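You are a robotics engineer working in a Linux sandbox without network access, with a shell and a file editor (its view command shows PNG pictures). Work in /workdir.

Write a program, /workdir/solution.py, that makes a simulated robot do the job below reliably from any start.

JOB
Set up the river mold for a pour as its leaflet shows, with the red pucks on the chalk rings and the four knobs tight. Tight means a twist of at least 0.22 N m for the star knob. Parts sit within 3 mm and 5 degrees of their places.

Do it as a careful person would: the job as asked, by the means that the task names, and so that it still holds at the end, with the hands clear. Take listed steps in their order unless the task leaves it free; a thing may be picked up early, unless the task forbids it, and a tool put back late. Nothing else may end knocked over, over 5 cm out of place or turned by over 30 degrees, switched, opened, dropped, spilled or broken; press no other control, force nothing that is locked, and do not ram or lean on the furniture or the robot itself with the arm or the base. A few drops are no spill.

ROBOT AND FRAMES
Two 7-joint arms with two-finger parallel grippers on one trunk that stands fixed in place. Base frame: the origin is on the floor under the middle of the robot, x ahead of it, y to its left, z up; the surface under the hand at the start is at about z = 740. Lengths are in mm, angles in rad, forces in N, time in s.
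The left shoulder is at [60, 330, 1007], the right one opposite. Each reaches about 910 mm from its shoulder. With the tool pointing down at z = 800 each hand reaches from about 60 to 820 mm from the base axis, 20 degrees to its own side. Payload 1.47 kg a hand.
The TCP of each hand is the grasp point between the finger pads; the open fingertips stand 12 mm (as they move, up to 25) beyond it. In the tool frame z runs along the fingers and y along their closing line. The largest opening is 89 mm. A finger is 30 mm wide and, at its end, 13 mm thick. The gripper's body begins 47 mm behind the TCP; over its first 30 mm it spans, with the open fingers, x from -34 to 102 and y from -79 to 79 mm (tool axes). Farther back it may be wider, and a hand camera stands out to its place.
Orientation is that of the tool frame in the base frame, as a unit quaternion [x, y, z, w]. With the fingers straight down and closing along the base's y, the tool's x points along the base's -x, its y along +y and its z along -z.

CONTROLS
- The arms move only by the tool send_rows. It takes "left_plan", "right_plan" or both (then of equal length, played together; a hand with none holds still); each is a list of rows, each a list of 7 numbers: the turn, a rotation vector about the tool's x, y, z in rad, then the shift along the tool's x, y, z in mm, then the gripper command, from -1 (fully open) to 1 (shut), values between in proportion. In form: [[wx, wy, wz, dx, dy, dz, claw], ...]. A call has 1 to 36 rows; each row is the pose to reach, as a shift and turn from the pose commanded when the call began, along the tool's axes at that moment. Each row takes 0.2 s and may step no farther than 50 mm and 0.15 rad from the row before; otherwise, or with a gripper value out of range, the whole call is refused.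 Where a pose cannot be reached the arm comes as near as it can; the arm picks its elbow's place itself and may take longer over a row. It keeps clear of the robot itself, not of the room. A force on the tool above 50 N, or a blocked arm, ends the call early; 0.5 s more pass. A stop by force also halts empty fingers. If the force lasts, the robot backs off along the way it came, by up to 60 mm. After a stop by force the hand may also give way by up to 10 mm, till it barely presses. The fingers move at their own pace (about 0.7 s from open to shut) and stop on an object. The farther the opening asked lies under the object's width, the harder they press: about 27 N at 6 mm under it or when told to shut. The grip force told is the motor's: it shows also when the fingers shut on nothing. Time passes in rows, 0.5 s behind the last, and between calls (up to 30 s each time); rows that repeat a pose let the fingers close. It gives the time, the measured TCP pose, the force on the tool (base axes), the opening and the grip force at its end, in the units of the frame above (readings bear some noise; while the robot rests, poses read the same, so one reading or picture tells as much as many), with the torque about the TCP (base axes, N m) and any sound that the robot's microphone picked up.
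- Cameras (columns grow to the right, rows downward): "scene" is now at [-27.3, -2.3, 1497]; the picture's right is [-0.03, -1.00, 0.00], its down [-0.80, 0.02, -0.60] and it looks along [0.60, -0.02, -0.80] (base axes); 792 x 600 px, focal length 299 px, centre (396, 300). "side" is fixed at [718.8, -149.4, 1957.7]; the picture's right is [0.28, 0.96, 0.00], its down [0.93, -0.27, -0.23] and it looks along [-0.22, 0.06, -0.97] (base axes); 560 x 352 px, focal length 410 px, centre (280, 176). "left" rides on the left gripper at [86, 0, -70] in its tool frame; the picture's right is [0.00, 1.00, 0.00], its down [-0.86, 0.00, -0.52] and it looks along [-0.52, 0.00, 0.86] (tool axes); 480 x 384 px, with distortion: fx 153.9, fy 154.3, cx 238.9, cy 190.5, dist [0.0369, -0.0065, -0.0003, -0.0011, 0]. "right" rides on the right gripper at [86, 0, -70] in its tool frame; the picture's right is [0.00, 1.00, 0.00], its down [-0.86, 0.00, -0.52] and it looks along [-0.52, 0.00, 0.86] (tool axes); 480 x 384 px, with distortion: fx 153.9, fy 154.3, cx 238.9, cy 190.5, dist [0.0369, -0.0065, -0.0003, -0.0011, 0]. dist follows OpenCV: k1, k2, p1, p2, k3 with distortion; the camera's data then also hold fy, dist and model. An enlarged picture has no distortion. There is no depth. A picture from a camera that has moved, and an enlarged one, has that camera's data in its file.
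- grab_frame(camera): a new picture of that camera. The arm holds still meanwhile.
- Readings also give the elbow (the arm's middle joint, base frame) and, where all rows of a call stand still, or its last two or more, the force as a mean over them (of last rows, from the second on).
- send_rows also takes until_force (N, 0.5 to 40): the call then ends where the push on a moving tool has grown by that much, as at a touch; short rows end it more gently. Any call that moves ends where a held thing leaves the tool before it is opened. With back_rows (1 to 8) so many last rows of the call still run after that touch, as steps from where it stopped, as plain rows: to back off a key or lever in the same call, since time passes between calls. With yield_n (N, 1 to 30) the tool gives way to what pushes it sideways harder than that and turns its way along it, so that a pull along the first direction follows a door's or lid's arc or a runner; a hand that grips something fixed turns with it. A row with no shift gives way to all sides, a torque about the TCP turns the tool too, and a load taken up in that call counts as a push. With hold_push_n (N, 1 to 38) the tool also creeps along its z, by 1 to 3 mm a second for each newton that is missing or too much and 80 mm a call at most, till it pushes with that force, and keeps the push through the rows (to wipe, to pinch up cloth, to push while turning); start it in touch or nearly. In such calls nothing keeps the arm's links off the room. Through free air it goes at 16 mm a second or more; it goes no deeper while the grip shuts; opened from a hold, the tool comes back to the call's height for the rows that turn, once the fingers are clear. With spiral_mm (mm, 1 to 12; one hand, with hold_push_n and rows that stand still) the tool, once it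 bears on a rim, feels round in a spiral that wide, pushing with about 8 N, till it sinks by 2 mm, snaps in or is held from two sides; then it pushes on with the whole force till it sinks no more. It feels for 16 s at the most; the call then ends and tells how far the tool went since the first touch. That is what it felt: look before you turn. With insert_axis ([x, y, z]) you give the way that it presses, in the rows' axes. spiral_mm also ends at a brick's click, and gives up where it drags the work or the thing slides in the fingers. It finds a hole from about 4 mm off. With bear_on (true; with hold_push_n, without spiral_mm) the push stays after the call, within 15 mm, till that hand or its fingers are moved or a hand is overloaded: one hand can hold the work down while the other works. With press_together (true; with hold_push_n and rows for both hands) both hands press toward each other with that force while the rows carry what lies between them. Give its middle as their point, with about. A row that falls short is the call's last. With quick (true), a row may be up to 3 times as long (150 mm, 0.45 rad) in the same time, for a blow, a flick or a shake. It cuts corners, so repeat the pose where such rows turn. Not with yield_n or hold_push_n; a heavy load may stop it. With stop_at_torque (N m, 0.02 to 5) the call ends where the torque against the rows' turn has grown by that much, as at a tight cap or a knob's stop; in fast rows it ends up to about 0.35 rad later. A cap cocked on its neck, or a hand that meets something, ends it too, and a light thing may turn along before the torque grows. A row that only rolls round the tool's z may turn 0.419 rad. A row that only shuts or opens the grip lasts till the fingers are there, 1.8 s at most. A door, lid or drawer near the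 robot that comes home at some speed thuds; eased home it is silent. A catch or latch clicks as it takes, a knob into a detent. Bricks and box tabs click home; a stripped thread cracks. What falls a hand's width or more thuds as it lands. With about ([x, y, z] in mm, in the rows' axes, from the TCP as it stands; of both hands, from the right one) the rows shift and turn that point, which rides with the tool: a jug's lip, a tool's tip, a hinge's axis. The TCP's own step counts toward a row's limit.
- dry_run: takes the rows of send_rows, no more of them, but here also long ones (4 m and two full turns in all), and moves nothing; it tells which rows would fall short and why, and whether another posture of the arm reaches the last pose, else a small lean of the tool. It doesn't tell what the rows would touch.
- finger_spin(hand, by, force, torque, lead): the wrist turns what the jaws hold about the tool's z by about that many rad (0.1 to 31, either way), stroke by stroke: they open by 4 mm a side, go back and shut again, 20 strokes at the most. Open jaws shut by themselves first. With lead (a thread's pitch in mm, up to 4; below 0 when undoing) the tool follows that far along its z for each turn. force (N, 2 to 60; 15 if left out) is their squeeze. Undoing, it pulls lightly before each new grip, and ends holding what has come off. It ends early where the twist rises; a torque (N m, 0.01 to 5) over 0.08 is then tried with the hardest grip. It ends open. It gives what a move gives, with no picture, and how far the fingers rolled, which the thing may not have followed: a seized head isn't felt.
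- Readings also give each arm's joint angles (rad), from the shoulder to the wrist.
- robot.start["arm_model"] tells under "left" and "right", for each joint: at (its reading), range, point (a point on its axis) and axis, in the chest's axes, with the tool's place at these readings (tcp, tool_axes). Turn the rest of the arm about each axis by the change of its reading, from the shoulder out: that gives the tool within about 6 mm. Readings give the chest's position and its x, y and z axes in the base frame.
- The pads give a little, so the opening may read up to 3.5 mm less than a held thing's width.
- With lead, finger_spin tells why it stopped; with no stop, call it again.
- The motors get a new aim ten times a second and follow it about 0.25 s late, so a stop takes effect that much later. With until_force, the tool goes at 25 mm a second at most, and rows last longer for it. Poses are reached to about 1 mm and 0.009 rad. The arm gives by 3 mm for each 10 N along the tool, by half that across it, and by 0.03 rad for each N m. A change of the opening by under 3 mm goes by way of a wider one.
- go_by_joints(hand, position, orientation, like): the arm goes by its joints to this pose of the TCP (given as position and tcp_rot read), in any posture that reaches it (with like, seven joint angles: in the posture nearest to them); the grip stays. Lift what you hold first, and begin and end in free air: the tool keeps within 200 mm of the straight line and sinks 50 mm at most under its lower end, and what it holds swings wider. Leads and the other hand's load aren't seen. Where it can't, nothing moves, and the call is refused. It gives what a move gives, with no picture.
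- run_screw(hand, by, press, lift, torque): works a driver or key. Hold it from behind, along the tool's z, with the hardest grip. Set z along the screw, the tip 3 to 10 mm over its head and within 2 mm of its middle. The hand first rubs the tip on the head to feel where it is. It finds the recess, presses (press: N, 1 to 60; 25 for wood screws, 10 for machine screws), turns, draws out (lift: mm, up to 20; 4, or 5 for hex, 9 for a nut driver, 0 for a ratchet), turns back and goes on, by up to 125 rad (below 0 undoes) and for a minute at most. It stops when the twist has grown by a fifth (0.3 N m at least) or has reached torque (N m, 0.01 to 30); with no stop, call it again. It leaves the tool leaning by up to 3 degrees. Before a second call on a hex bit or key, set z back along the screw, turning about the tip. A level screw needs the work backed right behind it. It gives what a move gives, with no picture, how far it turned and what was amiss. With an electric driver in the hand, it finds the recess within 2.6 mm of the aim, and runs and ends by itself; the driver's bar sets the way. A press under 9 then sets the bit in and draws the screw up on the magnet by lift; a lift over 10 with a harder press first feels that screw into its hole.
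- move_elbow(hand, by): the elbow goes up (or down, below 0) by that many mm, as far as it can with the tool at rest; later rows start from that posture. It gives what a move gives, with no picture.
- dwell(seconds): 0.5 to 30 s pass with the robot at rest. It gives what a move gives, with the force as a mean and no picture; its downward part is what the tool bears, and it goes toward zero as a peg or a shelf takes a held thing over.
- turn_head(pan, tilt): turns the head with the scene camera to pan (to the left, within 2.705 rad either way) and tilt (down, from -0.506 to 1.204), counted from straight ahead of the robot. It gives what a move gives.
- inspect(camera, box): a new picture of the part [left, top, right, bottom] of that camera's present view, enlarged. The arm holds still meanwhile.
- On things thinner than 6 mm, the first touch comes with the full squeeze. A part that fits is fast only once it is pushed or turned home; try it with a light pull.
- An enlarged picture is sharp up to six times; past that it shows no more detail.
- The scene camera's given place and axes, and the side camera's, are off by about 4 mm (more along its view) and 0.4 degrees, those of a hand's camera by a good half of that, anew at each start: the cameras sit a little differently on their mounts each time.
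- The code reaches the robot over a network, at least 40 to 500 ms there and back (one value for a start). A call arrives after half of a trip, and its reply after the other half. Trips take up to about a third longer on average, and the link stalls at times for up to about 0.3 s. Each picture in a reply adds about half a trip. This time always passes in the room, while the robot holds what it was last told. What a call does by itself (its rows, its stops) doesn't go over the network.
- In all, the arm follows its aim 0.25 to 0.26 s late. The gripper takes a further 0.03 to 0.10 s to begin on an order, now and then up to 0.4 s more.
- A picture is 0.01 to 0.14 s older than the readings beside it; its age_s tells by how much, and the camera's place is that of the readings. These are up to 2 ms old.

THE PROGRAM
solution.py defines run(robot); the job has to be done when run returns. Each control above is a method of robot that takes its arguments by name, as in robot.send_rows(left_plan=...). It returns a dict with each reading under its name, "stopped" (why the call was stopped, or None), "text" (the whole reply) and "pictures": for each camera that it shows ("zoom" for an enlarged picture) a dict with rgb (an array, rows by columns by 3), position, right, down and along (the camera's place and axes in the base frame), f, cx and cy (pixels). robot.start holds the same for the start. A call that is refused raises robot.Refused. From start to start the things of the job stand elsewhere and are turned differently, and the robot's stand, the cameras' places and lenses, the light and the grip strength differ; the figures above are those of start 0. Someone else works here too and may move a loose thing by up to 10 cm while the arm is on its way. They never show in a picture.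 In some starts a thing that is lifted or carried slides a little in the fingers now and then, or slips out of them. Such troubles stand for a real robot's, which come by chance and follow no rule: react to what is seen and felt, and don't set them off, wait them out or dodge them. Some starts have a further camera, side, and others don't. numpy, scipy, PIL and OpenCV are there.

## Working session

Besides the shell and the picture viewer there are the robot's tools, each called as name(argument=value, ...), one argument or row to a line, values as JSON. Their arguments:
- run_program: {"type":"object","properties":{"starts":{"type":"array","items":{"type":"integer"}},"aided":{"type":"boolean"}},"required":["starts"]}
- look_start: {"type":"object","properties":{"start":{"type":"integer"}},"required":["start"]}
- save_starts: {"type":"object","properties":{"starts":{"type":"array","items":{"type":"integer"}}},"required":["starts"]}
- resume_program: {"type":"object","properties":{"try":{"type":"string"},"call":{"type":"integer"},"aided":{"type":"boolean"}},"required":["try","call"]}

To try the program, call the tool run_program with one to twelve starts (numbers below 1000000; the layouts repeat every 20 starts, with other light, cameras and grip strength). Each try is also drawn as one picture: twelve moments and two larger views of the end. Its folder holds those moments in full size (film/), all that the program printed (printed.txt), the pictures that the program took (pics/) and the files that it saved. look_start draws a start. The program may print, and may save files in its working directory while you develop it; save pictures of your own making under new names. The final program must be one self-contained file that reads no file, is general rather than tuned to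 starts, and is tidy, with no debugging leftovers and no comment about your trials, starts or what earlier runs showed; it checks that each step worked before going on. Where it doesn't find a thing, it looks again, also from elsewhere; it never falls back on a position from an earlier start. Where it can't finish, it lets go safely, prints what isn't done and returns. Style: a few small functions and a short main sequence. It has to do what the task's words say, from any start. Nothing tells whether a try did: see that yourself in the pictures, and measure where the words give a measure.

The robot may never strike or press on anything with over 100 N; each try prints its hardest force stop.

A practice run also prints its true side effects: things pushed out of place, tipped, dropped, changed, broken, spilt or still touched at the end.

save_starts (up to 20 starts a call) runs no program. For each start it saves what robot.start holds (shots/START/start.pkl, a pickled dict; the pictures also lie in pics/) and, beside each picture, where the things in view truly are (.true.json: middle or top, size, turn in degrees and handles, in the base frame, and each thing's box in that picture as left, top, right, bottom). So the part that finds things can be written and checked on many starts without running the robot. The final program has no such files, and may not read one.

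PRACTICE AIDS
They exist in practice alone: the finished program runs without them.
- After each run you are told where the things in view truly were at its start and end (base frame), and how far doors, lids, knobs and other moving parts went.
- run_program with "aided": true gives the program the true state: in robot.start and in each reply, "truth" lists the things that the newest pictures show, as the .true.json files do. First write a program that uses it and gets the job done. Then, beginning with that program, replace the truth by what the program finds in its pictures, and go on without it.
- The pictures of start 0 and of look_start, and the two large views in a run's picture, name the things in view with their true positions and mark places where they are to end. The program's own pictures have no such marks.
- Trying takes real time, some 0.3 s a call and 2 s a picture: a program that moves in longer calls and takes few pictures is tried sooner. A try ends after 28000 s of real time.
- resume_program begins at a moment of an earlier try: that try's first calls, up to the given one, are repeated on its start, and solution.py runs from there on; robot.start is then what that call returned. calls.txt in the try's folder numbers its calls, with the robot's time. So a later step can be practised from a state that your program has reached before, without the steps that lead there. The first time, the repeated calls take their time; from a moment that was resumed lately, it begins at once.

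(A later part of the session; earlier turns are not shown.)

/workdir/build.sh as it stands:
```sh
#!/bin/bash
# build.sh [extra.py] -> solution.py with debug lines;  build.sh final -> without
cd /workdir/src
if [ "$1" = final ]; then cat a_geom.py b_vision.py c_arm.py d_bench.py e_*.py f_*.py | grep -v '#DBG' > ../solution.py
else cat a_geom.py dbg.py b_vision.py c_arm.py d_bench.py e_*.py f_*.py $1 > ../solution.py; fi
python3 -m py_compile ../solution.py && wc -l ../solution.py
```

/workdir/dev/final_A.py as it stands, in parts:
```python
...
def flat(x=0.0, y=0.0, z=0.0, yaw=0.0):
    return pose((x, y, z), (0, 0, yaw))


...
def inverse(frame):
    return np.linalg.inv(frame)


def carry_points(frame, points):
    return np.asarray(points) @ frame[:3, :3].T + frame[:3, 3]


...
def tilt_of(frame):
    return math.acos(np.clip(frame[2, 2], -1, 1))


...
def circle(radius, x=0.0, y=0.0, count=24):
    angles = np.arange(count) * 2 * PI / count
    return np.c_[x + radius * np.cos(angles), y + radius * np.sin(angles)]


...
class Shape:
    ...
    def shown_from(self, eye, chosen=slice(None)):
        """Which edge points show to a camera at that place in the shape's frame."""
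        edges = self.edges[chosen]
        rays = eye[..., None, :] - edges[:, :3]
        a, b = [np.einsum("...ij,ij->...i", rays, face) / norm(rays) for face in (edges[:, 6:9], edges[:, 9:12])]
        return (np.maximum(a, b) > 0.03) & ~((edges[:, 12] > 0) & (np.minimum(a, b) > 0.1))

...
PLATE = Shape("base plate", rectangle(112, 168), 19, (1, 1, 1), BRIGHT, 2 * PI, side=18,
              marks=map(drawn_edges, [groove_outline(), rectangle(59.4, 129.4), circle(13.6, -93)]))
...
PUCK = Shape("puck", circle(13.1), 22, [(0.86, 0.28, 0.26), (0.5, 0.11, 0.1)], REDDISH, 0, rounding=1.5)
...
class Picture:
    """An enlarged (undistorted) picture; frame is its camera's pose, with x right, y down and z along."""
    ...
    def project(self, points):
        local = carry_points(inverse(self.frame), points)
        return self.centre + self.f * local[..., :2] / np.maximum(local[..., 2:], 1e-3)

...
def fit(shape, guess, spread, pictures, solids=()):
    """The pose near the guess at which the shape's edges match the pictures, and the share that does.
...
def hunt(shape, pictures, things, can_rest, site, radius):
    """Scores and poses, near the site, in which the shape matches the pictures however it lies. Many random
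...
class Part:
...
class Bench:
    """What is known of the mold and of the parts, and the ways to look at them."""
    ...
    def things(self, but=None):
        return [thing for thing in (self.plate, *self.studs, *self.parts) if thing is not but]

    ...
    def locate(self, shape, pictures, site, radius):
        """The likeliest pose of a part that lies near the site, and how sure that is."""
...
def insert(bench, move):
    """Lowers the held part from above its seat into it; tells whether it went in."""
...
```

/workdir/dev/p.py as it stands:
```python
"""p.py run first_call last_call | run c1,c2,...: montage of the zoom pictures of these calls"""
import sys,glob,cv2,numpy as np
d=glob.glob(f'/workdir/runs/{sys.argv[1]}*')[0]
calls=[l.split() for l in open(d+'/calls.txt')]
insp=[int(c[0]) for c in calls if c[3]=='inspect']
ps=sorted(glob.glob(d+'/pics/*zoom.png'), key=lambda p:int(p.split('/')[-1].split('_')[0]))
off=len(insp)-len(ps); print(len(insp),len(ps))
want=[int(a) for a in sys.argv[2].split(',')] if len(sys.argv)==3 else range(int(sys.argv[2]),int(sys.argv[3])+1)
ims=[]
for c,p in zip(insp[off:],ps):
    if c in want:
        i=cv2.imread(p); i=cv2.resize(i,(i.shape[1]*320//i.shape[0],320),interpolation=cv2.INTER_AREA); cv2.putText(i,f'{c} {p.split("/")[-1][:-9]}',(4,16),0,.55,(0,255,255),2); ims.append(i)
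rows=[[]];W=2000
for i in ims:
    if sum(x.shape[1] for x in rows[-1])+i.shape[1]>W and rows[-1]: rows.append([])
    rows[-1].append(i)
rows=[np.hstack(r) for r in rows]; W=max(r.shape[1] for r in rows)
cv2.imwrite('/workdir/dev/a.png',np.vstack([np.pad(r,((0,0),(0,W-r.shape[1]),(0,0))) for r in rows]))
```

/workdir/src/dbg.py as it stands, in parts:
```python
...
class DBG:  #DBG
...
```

View /workdir/dev/a.png

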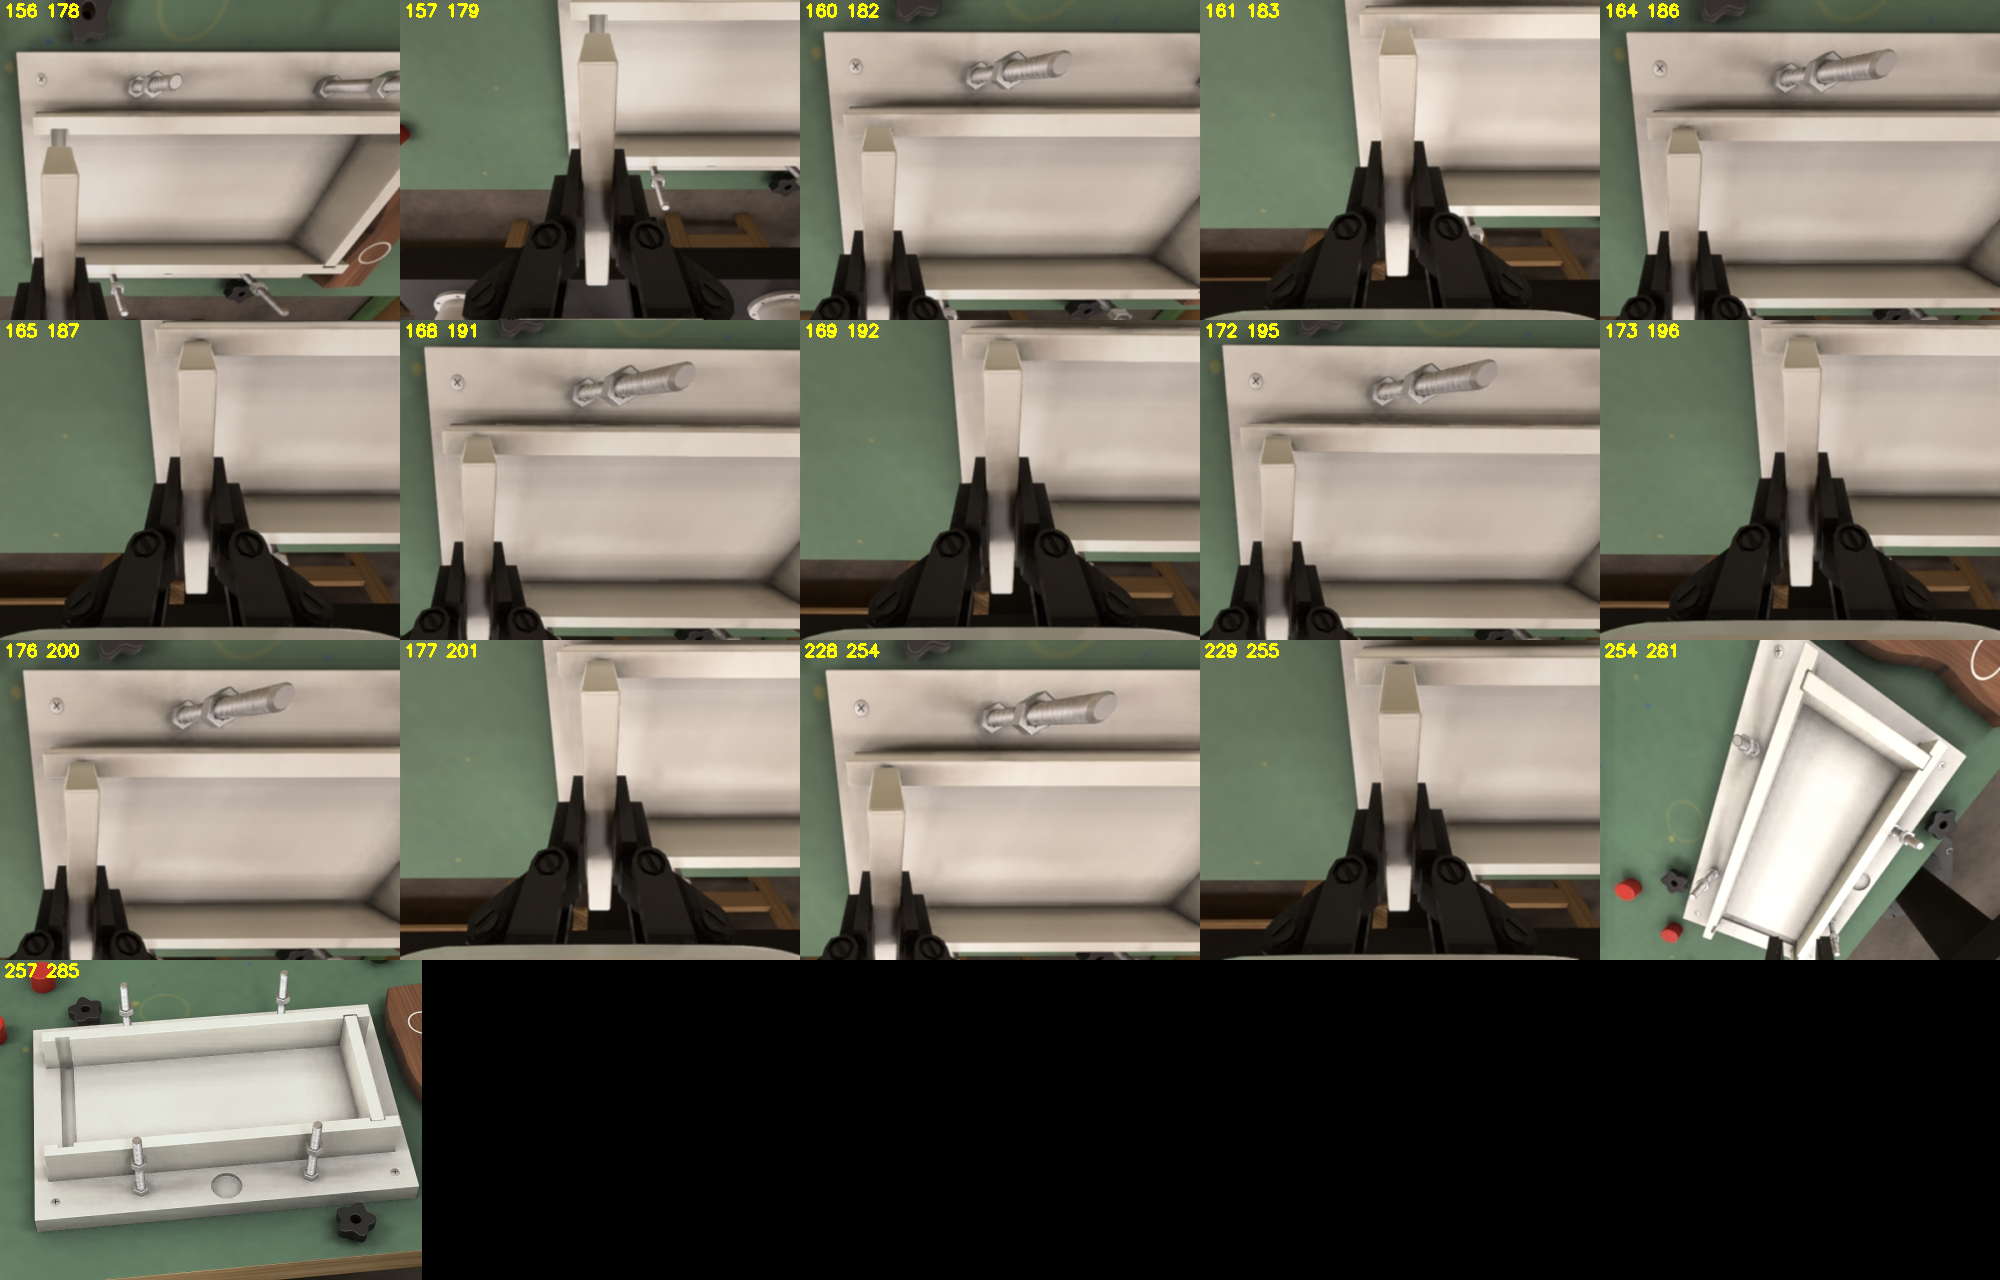

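```bash
cd /workdir; python3 - <<'E'
import glob
for r in ['031_start80']:
    calls=[l.split() for l in open(f'runs/{r}/calls.txt')]
    s=''.join({'inspect':'i','send_rows':'r','go_by_joints':'G','finger_spin':'F'}.get(c[3],'?') for c in calls)
    print(r)
    for k in range(200,700,100): print(k+1, s[k:k+100])
E
```

```text
031_start80
201 iiiriiirrriiirGrrirrriiiirGririrrrrrGiiiriiiriiirrriiirGrrirrriiiirGrrirrriiiirGiGiGGiiiiGririrrrrrG
301 iiiriiiriiiriiirriiirriiirrriiirGGGGririrrrrrGiiiriiiriiiriiirrriiirGGGGririrGGGGiGiGGiiiiGGiGiGGiGr
401 irirrrrrGiiiriiiriiiriiirriiirrriiirGGGririrrrrrGGiiiriiiriiirrriiirGGGGGGiGiGGiiiiGGiGiGGiGGiGiGGiG
501 GGririrrrrrGGiiiriiiriiirrriiirGGGGGGririrrrrrGiiiriiiriiiriiirriiirriiirrriiirGiGiGGiiiiGririrrrrrG
601 iiiriiiriiiriiiriiirrriiirGririrrrrrGGiiiriiiriiirrriiirGririrrrrrrGiiiriiiriiiriiiriiiFFFrrriiiGrir
```

```bash
cd /workdir; python3 dev/p.py 031_start80 283,287,288,374,376,382,384,387,388,393,395,398,402,404,429,442,444,451,452,455,456,459,460,465,466,487,489,493,495,497,500,505,507
```

```text
440 440
```

View /workdir/dev/a.png

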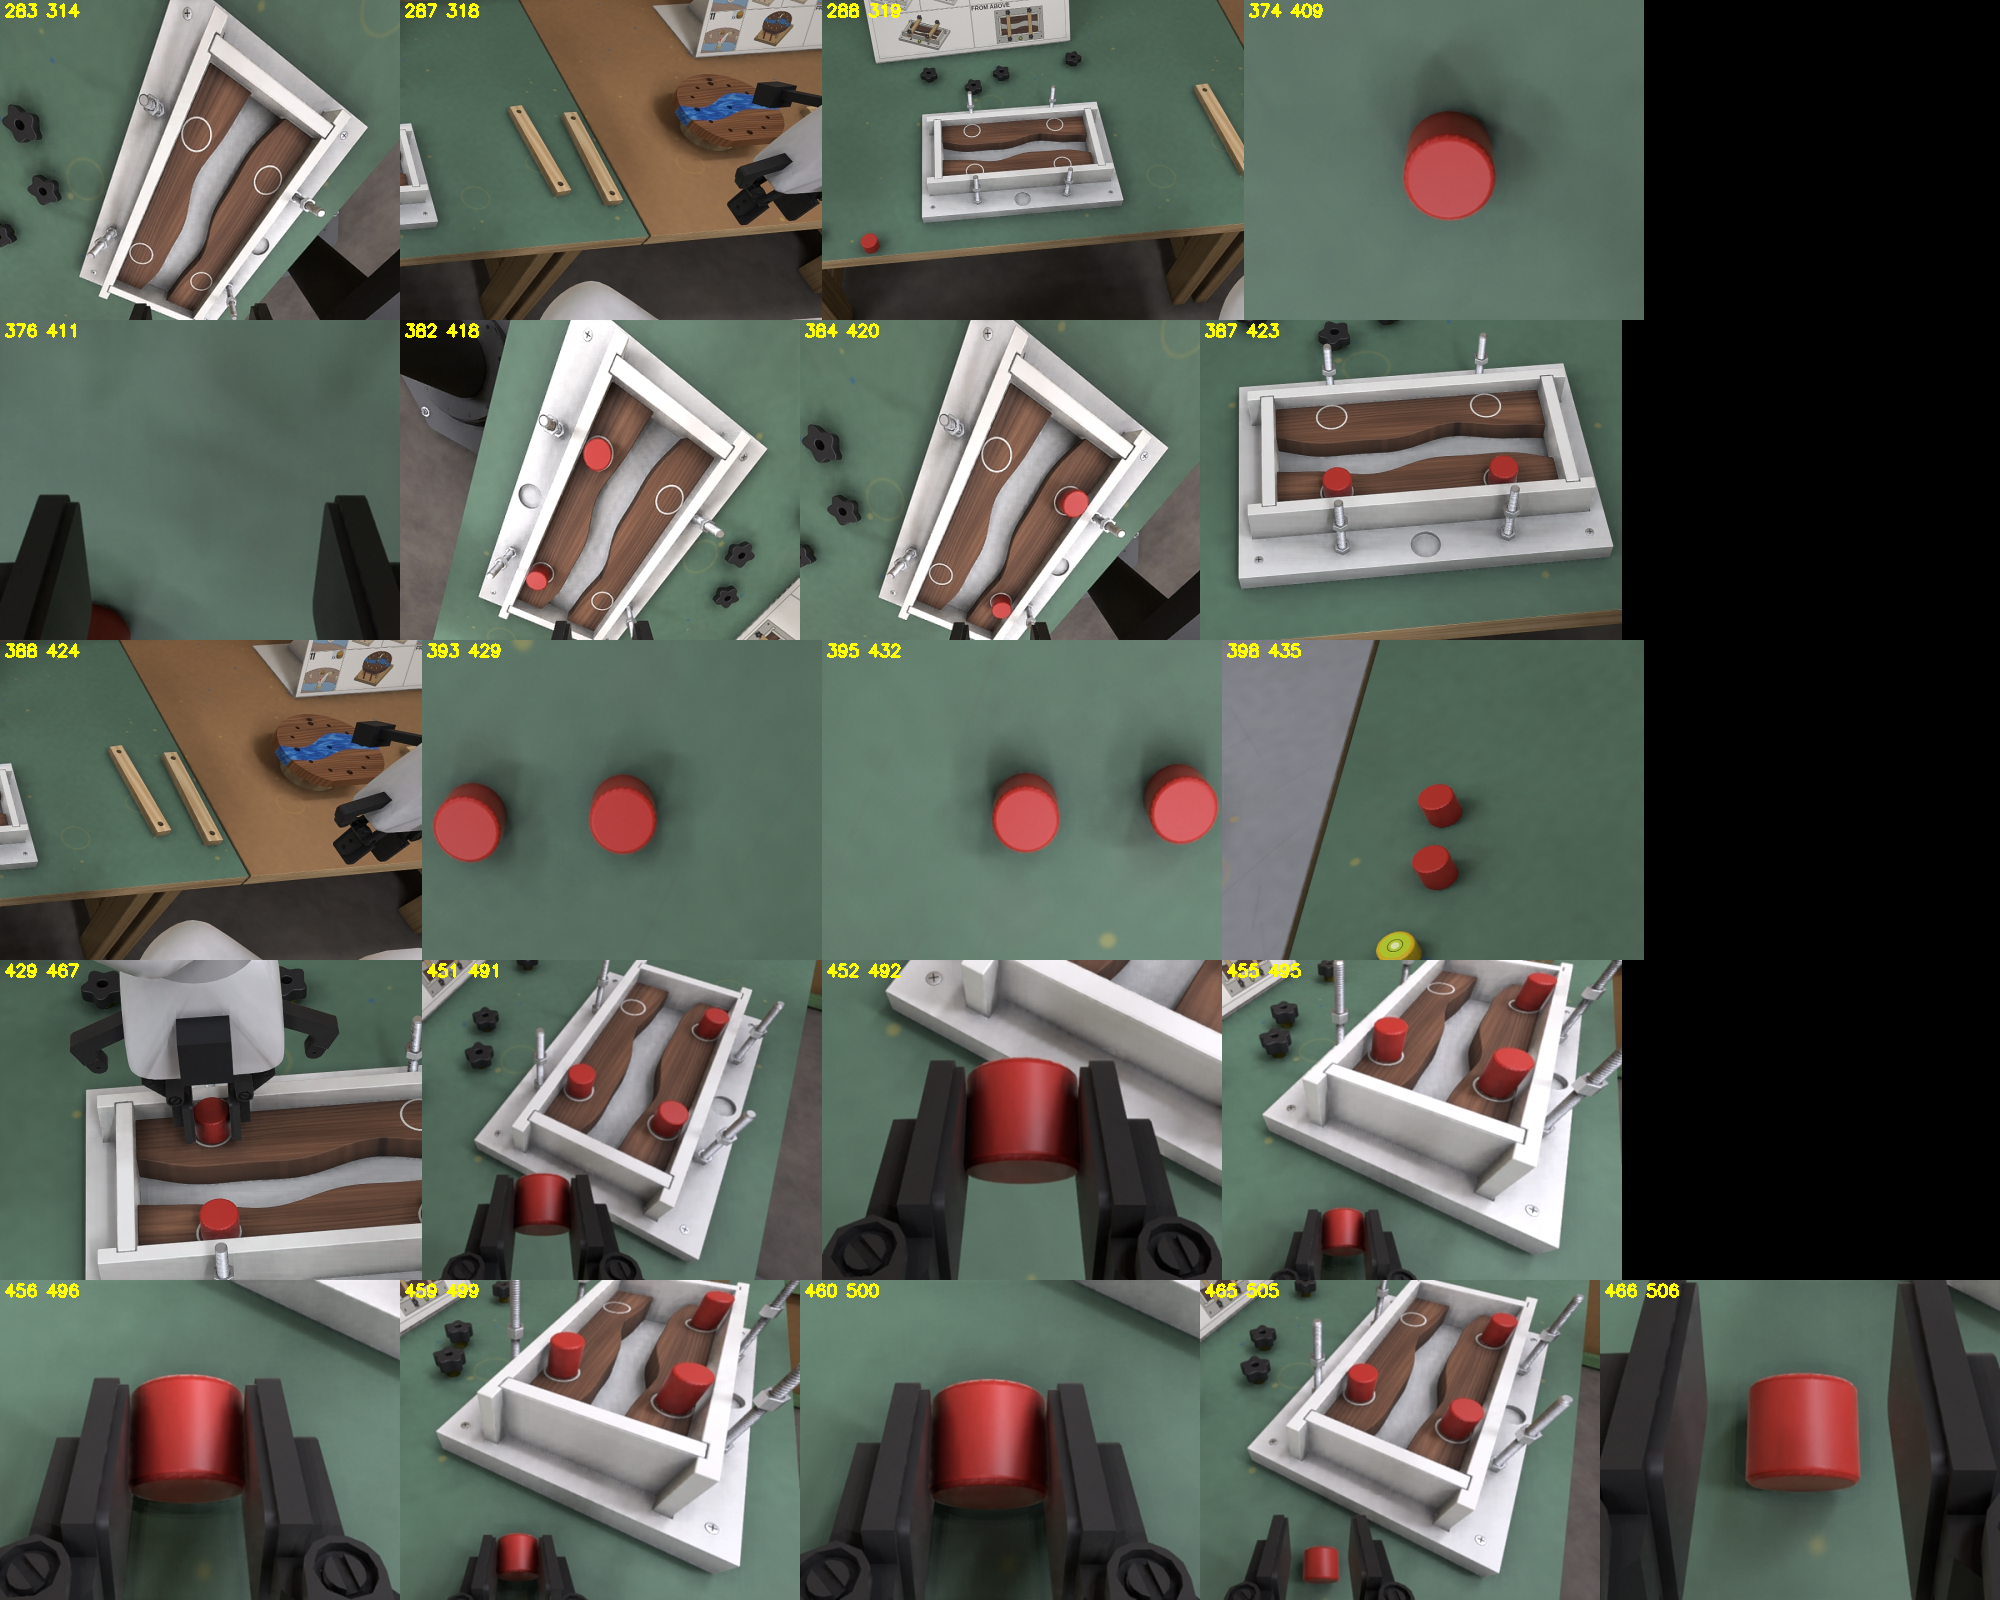

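```bash
cd /workdir; python3 dev/p.py 031_start80 390,393,395,398,401,403,441,443,467,486,488,491,494,496,499,504,506,514,515,516,519,520,528,529,530
```

```text
440 440
```

View /workdir/dev/a.png

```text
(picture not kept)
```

```bash
cd /workdir; cat src/dbg.py; ls dev; ls runs/x_cases runs/x_near | head -30; cat runs/031_start80/pics/429_zoom.json
```

```text
import pickle, time  #DBG
np.set_printoptions(precision=2, suppress=True, linewidth=220)  #DBG
class DBG:  #DBG
    n = 0; t = 0; log = []; truth = []; k = 0; t0 = time.time()  #DBG
    def say(*a):  #DBG
        with open('log.txt', 'a') as f: print(f'[{DBG.t:.0f}s #{DBG.n}]', *a, file=f)  #DBG
    def pic(name, reply): DBG.truth = reply.get('truth', [])  #DBG
    def reply(arm, r):  #DBG
        DBG.t = r['t']; DBG.n = getattr(arm.robot, '_n', 0)  #DBG
        known = ('t', 'left_', 'right_', 'chest', 'head pan', 'left joints allow', 'right joints allow')  #DBG
        extra = [l for l in r['text'].split('\n') if not l.startswith(('t:', 'stops so far') + known[1:])]  #DBG
        if extra: DBG.say('   >', arm.side, ' | '.join(extra).replace("; the commanded pose now lies on the row's line, as far along as the tool got", '').replace('the force on the tool changed by as much as was asked', 'touch'), r[arm.side + '_wrist_force'], r[arm.side + '_ft_torque'])  #DBG
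    def fit(tag, shape, frame, share, pictures, solids):  #DBG
        ims = []  #DBG
        for p in pictures:  #DBG
            im = np.clip(p.image * 215, 0, 255).astype(np.uint8)[..., ::-1].copy()  #DBG
            keep = shape.shown_from(carry_points(inverse(frame), p.frame[:3, 3])) & p.sees(carry_points(frame, shape.points), solids)  #DBG
            for u in p.project(carry_points(frame, shape.points[keep])): cv2.circle(im, (int(u[0] * 16 - 8), int(u[1] * 16 - 8)), 14, (255, 0, 255), -1, cv2.LINE_AA, 4)  #DBG
            ims.append(cv2.resize(im, (im.shape[1] * 384 // im.shape[0], 384), interpolation=cv2.INTER_AREA))  #DBG
        DBG.k += 1; im = np.hstack(ims); cv2.putText(im, f'{DBG.k} {tag} {shape.name} {share:.2f} t={DBG.t:.0f}', (5, 18), 0, 0.55, (0, 255, 255), 2)  #DBG
        cv2.imwrite(f'd{DBG.k:03d}_{tag}.jpg', im, [1, 88])  #DBG
    hunts = 0; last_hunt = -99  #DBG
    def hunt(bench, shape, pictures, site):  #DBG
        if DBG.n - DBG.last_hunt > 22 and DBG.hunts < 8:  #DBG
            DBG.hunts += 1  #DBG
            pickle.dump(dict(shape=shape.name, site=site, leaflet=bench.leaflet, things=[(t.shape.name, t.frame) for t in bench.things()], truth=DBG.truth,  #DBG
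                             pics=[p.__dict__ | {'image': p.image.astype(np.float16)} for p in pictures]), open(f'drop_{DBG.n:04d}.pkl', 'wb'))  #DBG
        DBG.last_hunt = DBG.n  #DBG
    def save(bench, name):  #DBG
        class P(pickle.Pickler):  #DBG
            def persistent_id(self, o): return 'robot' if o is bench.robot else o.name if isinstance(o, Shape) else '@' + o.__name__ if isinstance(o, type) and o.__module__ == DBG.__module__ else None  #DBG
        n = getattr(bench.robot, '_n', 0) - 1; DBG.say('SAVED', name, n)  #DBG
        for c in [bench.head] + [a.camera for a in bench.arms]: c.lens = {k: v for k, v in c.lens.items() if k != 'rgb'} | {'rgb': np.zeros(c.lens['rgb'].shape[:2] + (0,))}  #DBG
        with open(f'state_{n}.pkl', 'wb') as f: P(f).dump(bench)  #DBG
    def load(robot, data):  #DBG
        import io, base64, zlib  #DBG
        shapes = {s.name: s for s in globals().values() if isinstance(s, Shape)}  #DBG
        class U(pickle.Unpickler):  #DBG
            def persistent_load(self, i): return robot if i == 'robot' else globals()[i[1:]] if i[0] == '@' else shapes[i]  #DBG
        b = U(io.BytesIO(zlib.decompress(base64.b64decode(data)))).load()  #DBG
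        for p in b.parts: p.is_seated = getattr(p, 'is_seated', None) or bool(getattr(p, 'seat', None))  #DBG
        return b  #DBG
def six(d): return np.r_[d[:3], np.array(d[3:]) * 1000].round(1)  #DBG

a.png
b.png
ba.pkl
ba.py
cal.py
cal2.py
cal3.py
cal4.py
case.py
chan.py
chan2.py
drops.py
ed.py
ends.py
ends032.png
final_A.py
h.py
hh.sh
hv.py
ins.py
kk.py
kt.py
kt2.py
layouts.py
lib0.py
log.sh
m.py
ov.py
ov0.png
ov1.png
p.py
p1.txt
p2.txt
pk.py
plan.py
plates.pkl
st.py
sum.sh
t.py
t1.py
t2.py
t3.py
tr.py
tv.py
u.py
runs/x_cases:
drop_0100.pkl

runs/x_near:
drop_0100.pkl
drop_0200.pkl
drop_0300.pkl
{"position": [650.6, 441.8, 1051.0], "right": [0.9989, 0.0464, -0.0018], "down": [0.0406, -0.8553, 0.5166], "along": [0.0225, -0.5161, -0.8563], "f": 925.8, "cx": 245.0, "cy": 456.7, "age_s": 0.029}
```

```bash
cd /workdir; ./build.sh; cp solution.py dev/sol_dev.py; cp dev/final_A.py solution.py; cat > dev/near.py <<'E'
"""near.py run id1,id2,id3 shape x y: the close look offline"""
import sys,glob,json,cv2,numpy as np,os,time
os.chdir('/tmp')
sys.path.insert(0,'/workdir/dev')
import sol_dev as S
from sol_dev import *
def load(run,ids):
    d=glob.glob(f'/workdir/runs/{run}*')[0]; out=[]
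    for i in ids:
        j=json.load(open(f'{d}/pics/{i:03d}_zoom.json')); j['rgb']=cv2.imread(f'{d}/pics/{i:03d}_zoom.png')[...,::-1]
        out.append(Picture(j))
    return out
def bench(X,Y):
    b=Bench.__new__(Bench); b.plate=Part(PLATE,flat(X,Y,759)); b.studs=[]; b.parts=[]; b.leaflet=None
    return b
if __name__=='__main__':
    pics=load('031_start80',[429,432,435]); b=bench(515,-80)
    b.parts.append(Part(PUCK,flat(592,349,762)))
    for site in [(653,356),(655,358),(651,354),(654,352)]:
        t=time.time()
        found=hunt(PUCK,pics,b.things(),b.can_rest,np.array(site,float),25)
        print([(round(s,2),round(tilt_of(f),2),(f@PUCK.middle)[:3,3].round()) for s,f in found])
        f,s=b.locate(PUCK,pics,np.array(site,float),25)
        print(round(s,2),round(tilt_of(f),2),(f@PUCK.middle)[:3,3],[(round(s,2),round(tilt_of(f),2)) for s,f in DBG.rated],time.time()-t)
E
python3 dev/near.py
```

```text
1840 ../solution.py
[(np.float64(0.86), 3.07, array([652., 361., 758.])), (np.float64(0.86), 3.07, array([653., 360., 759.])), (np.float64(0.84), 1.68, array([652., 360., 758.])), (np.float64(0.83), 0.06, array([652., 361., 759.])), (np.float64(0.83), 3.14, array([653., 356., 754.])), (np.float64(0.82), 0.02, array([653., 361., 759.])), (np.float64(0.8), 1.75, array([653., 361., 758.])), (np.float64(0.8), 0.03, array([653., 356., 754.]))]
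0.94 0.0 [652.83 355.68 750.55] [(np.float64(0.67), 3.13), (np.float64(0.67), 0.01), (np.float64(0.67), 3.11), (np.float64(0.67), 0.01), (np.float64(0.86), 1.66), (np.float64(0.87), 1.48), (np.float64(0.67), 0.03), (np.float64(0.67), 3.11), (np.float64(0.93), 3.14), (np.float64(0.94), 0.0), (np.float64(0.65), 0.03), (np.float64(0.64), 3.09), (np.float64(0.91), 1.67), (np.float64(0.89), 1.49), (np.float64(0.9), 0.0), (np.float64(0.9), 3.14)] 48.98142957687378
[(np.float64(0.87), 1.67, array([651., 360., 759.])), (np.float64(0.86), 3.06, array([652., 360., 759.])), (np.float64(0.86), 3.13, array([653., 361., 759.])), (np.float64(0.83), 3.12, array([653., 356., 755.])), (np.float64(0.82), 1.81, array([653., 361., 759.])), (np.float64(0.82), 0.01, array([653., 359., 758.])), (np.float64(0.82), 0.01, array([653., 356., 753.])), (np.float64(0.81), 0.05, array([652., 360., 759.]))]
0.92 1.49 [650.78 360.45 760.3 ] [(np.float64(0.92), 1.66), (np.float64(0.92), 1.49), (np.float64(0.68), 3.1), (np.float64(0.65), 0.02), (np.float64(0.59), 3.11), (np.float64(0.67), 0.01), (np.float64(0.9), 3.14), (np.float64(0.9), 0.0), (np.float64(0.91), 1.69), (np.float64(0.9), 1.45), (np.float64(0.64), 0.0), (np.float64(0.58), 3.12), (np.float64(0.91), 0.0), (np.float64(0.91), 3.14), (np.float64(0.57), 0.03), (np.float64(0.61), 3.11)] 45.28578996658325
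[(np.float64(0.86), 3.13, array([653., 361., 759.])), (np.float64(0.84), 3.13, array([652., 360., 758.])), (np.float64(0.84), 1.74, array([652., 360., 758.])), (np.float64(0.83), 2.81, array([653., 358., 757.])), (np.float64(0.82), 0.01, array([653., 356., 754.])), (np.float64(0.82), 0.05, array([653., 361., 759.])), (np.float64(0.82), 0.03, array([652., 360., 759.])), (np.float64(0.82), 1.77, array([653., 361., 758.]))]
0.91 1.57 [650.75 360.36 760.38] [(np.float64(0.66), 3.09), (np.float64(0.64), 0.03), (np.float64(0.64), 3.1), (np.float64(0.68), 0.01), (np.float64(0.91), 1.64), (np.float64(0.91), 1.49), (np.float64(0.61), 2.71), (np.float64(0.58), 0.42), (np.float64(0.9), 0.0), (np.float64(0.9), 3.14), (np.float64(0.57), 0.04), (np.float64(0.68), 3.1), (np.float64(0.62), 0.02), (np.float64(0.61), 3.11), (np.float64(0.9), 1.66), (np.float64(0.9), 1.48)] 43.04423379898071
[(np.float64(0.85), 1.63, array([651., 360., 758.])), (np.float64(0.85), 3.08, array([652., 361., 759.])), (np.float64(0.83), 3.13, array([653., 356., 755.])), (np.float64(0.83), 3.09, array([653., 357., 758.])), (np.float64(0.82), 0.0, array([653., 356., 755.])), (np.float64(0.81), 0.01, array([652., 360., 758.])), (np.float64(0.81), 0.01, array([653., 361., 758.])), (np.float64(0.8), 1.66, array([651., 360., 757.]))]
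0.94 0.0 [652.85 355.67 750.55] [(np.float64(0.93), 1.66), (np.float64(0.92), 1.49), (np.float64(0.66), 3.08), (np.float64(0.68), 0.03), (np.float64(0.94), 3.14), (np.float64(0.94), 0.0), (np.float64(0.6), 3.11), (np.float64(0.52), 0.07), (np.float64(0.91), 0.0), (np.float64(0.91), 3.14), (np.float64(0.62), 0.03), (np.float64(0.68), 3.09), (np.float64(0.6), 0.02), (np.float64(0.67), 3.12), (np.float64(0.85), 1.66), (np.float64(0.83), 1.53)] 42.57458710670471
```

```bash
cd /workdir; cat > dev/near2.py <<'E'
from near import *
pics=load('031_start80',[429,432,435]); b=bench(515,-80)
b.parts.append(Part(PUCK,flat(592,349,762)))
f,s=b.locate(PUCK,pics,np.array((655,358),float),25)
rows=[]
for want in (lambda t:abs(t-1.57)<0.4, lambda t:t<0.1):
    s,f=max([r for r in DBG.rated if want(tilt_of(r[1]))],key=lambda r:r[0])
    ims=[]
    for p in pics:
        im=np.clip(p.image*215,0,255).astype(np.uint8)[...,::-1].copy()
        c=p.project((f@PUCK.middle)[:3,3]).astype(int); k=4
        im=cv2.resize(im[c[1]-65:c[1]+65,c[0]-65:c[0]+65],None,fx=k,fy=k,interpolation=cv2.INTER_CUBIC)
        keep=PUCK.shown_from(carry_points(inverse(f),p.frame[:3,3]))
        for u in (p.project(carry_points(f,PUCK.points[keep]))-c+65)*k: cv2.circle(im,(int(u[0]),int(u[1])),2,(255,255,0),-1)
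        cv2.putText(im,f'{s:.2f} share {fit(PUCK,f,(.1,.1,.1,.001,.001,.001),[p])[1]:.2f}',(4,18),0,.6,(0,255,255),2); ims.append(im)
    rows.append(np.hstack(ims))
cv2.imwrite('/workdir/dev/a.png',np.vstack(rows))
E
cd dev; python3 near2.py
```

```text
(no output)
```

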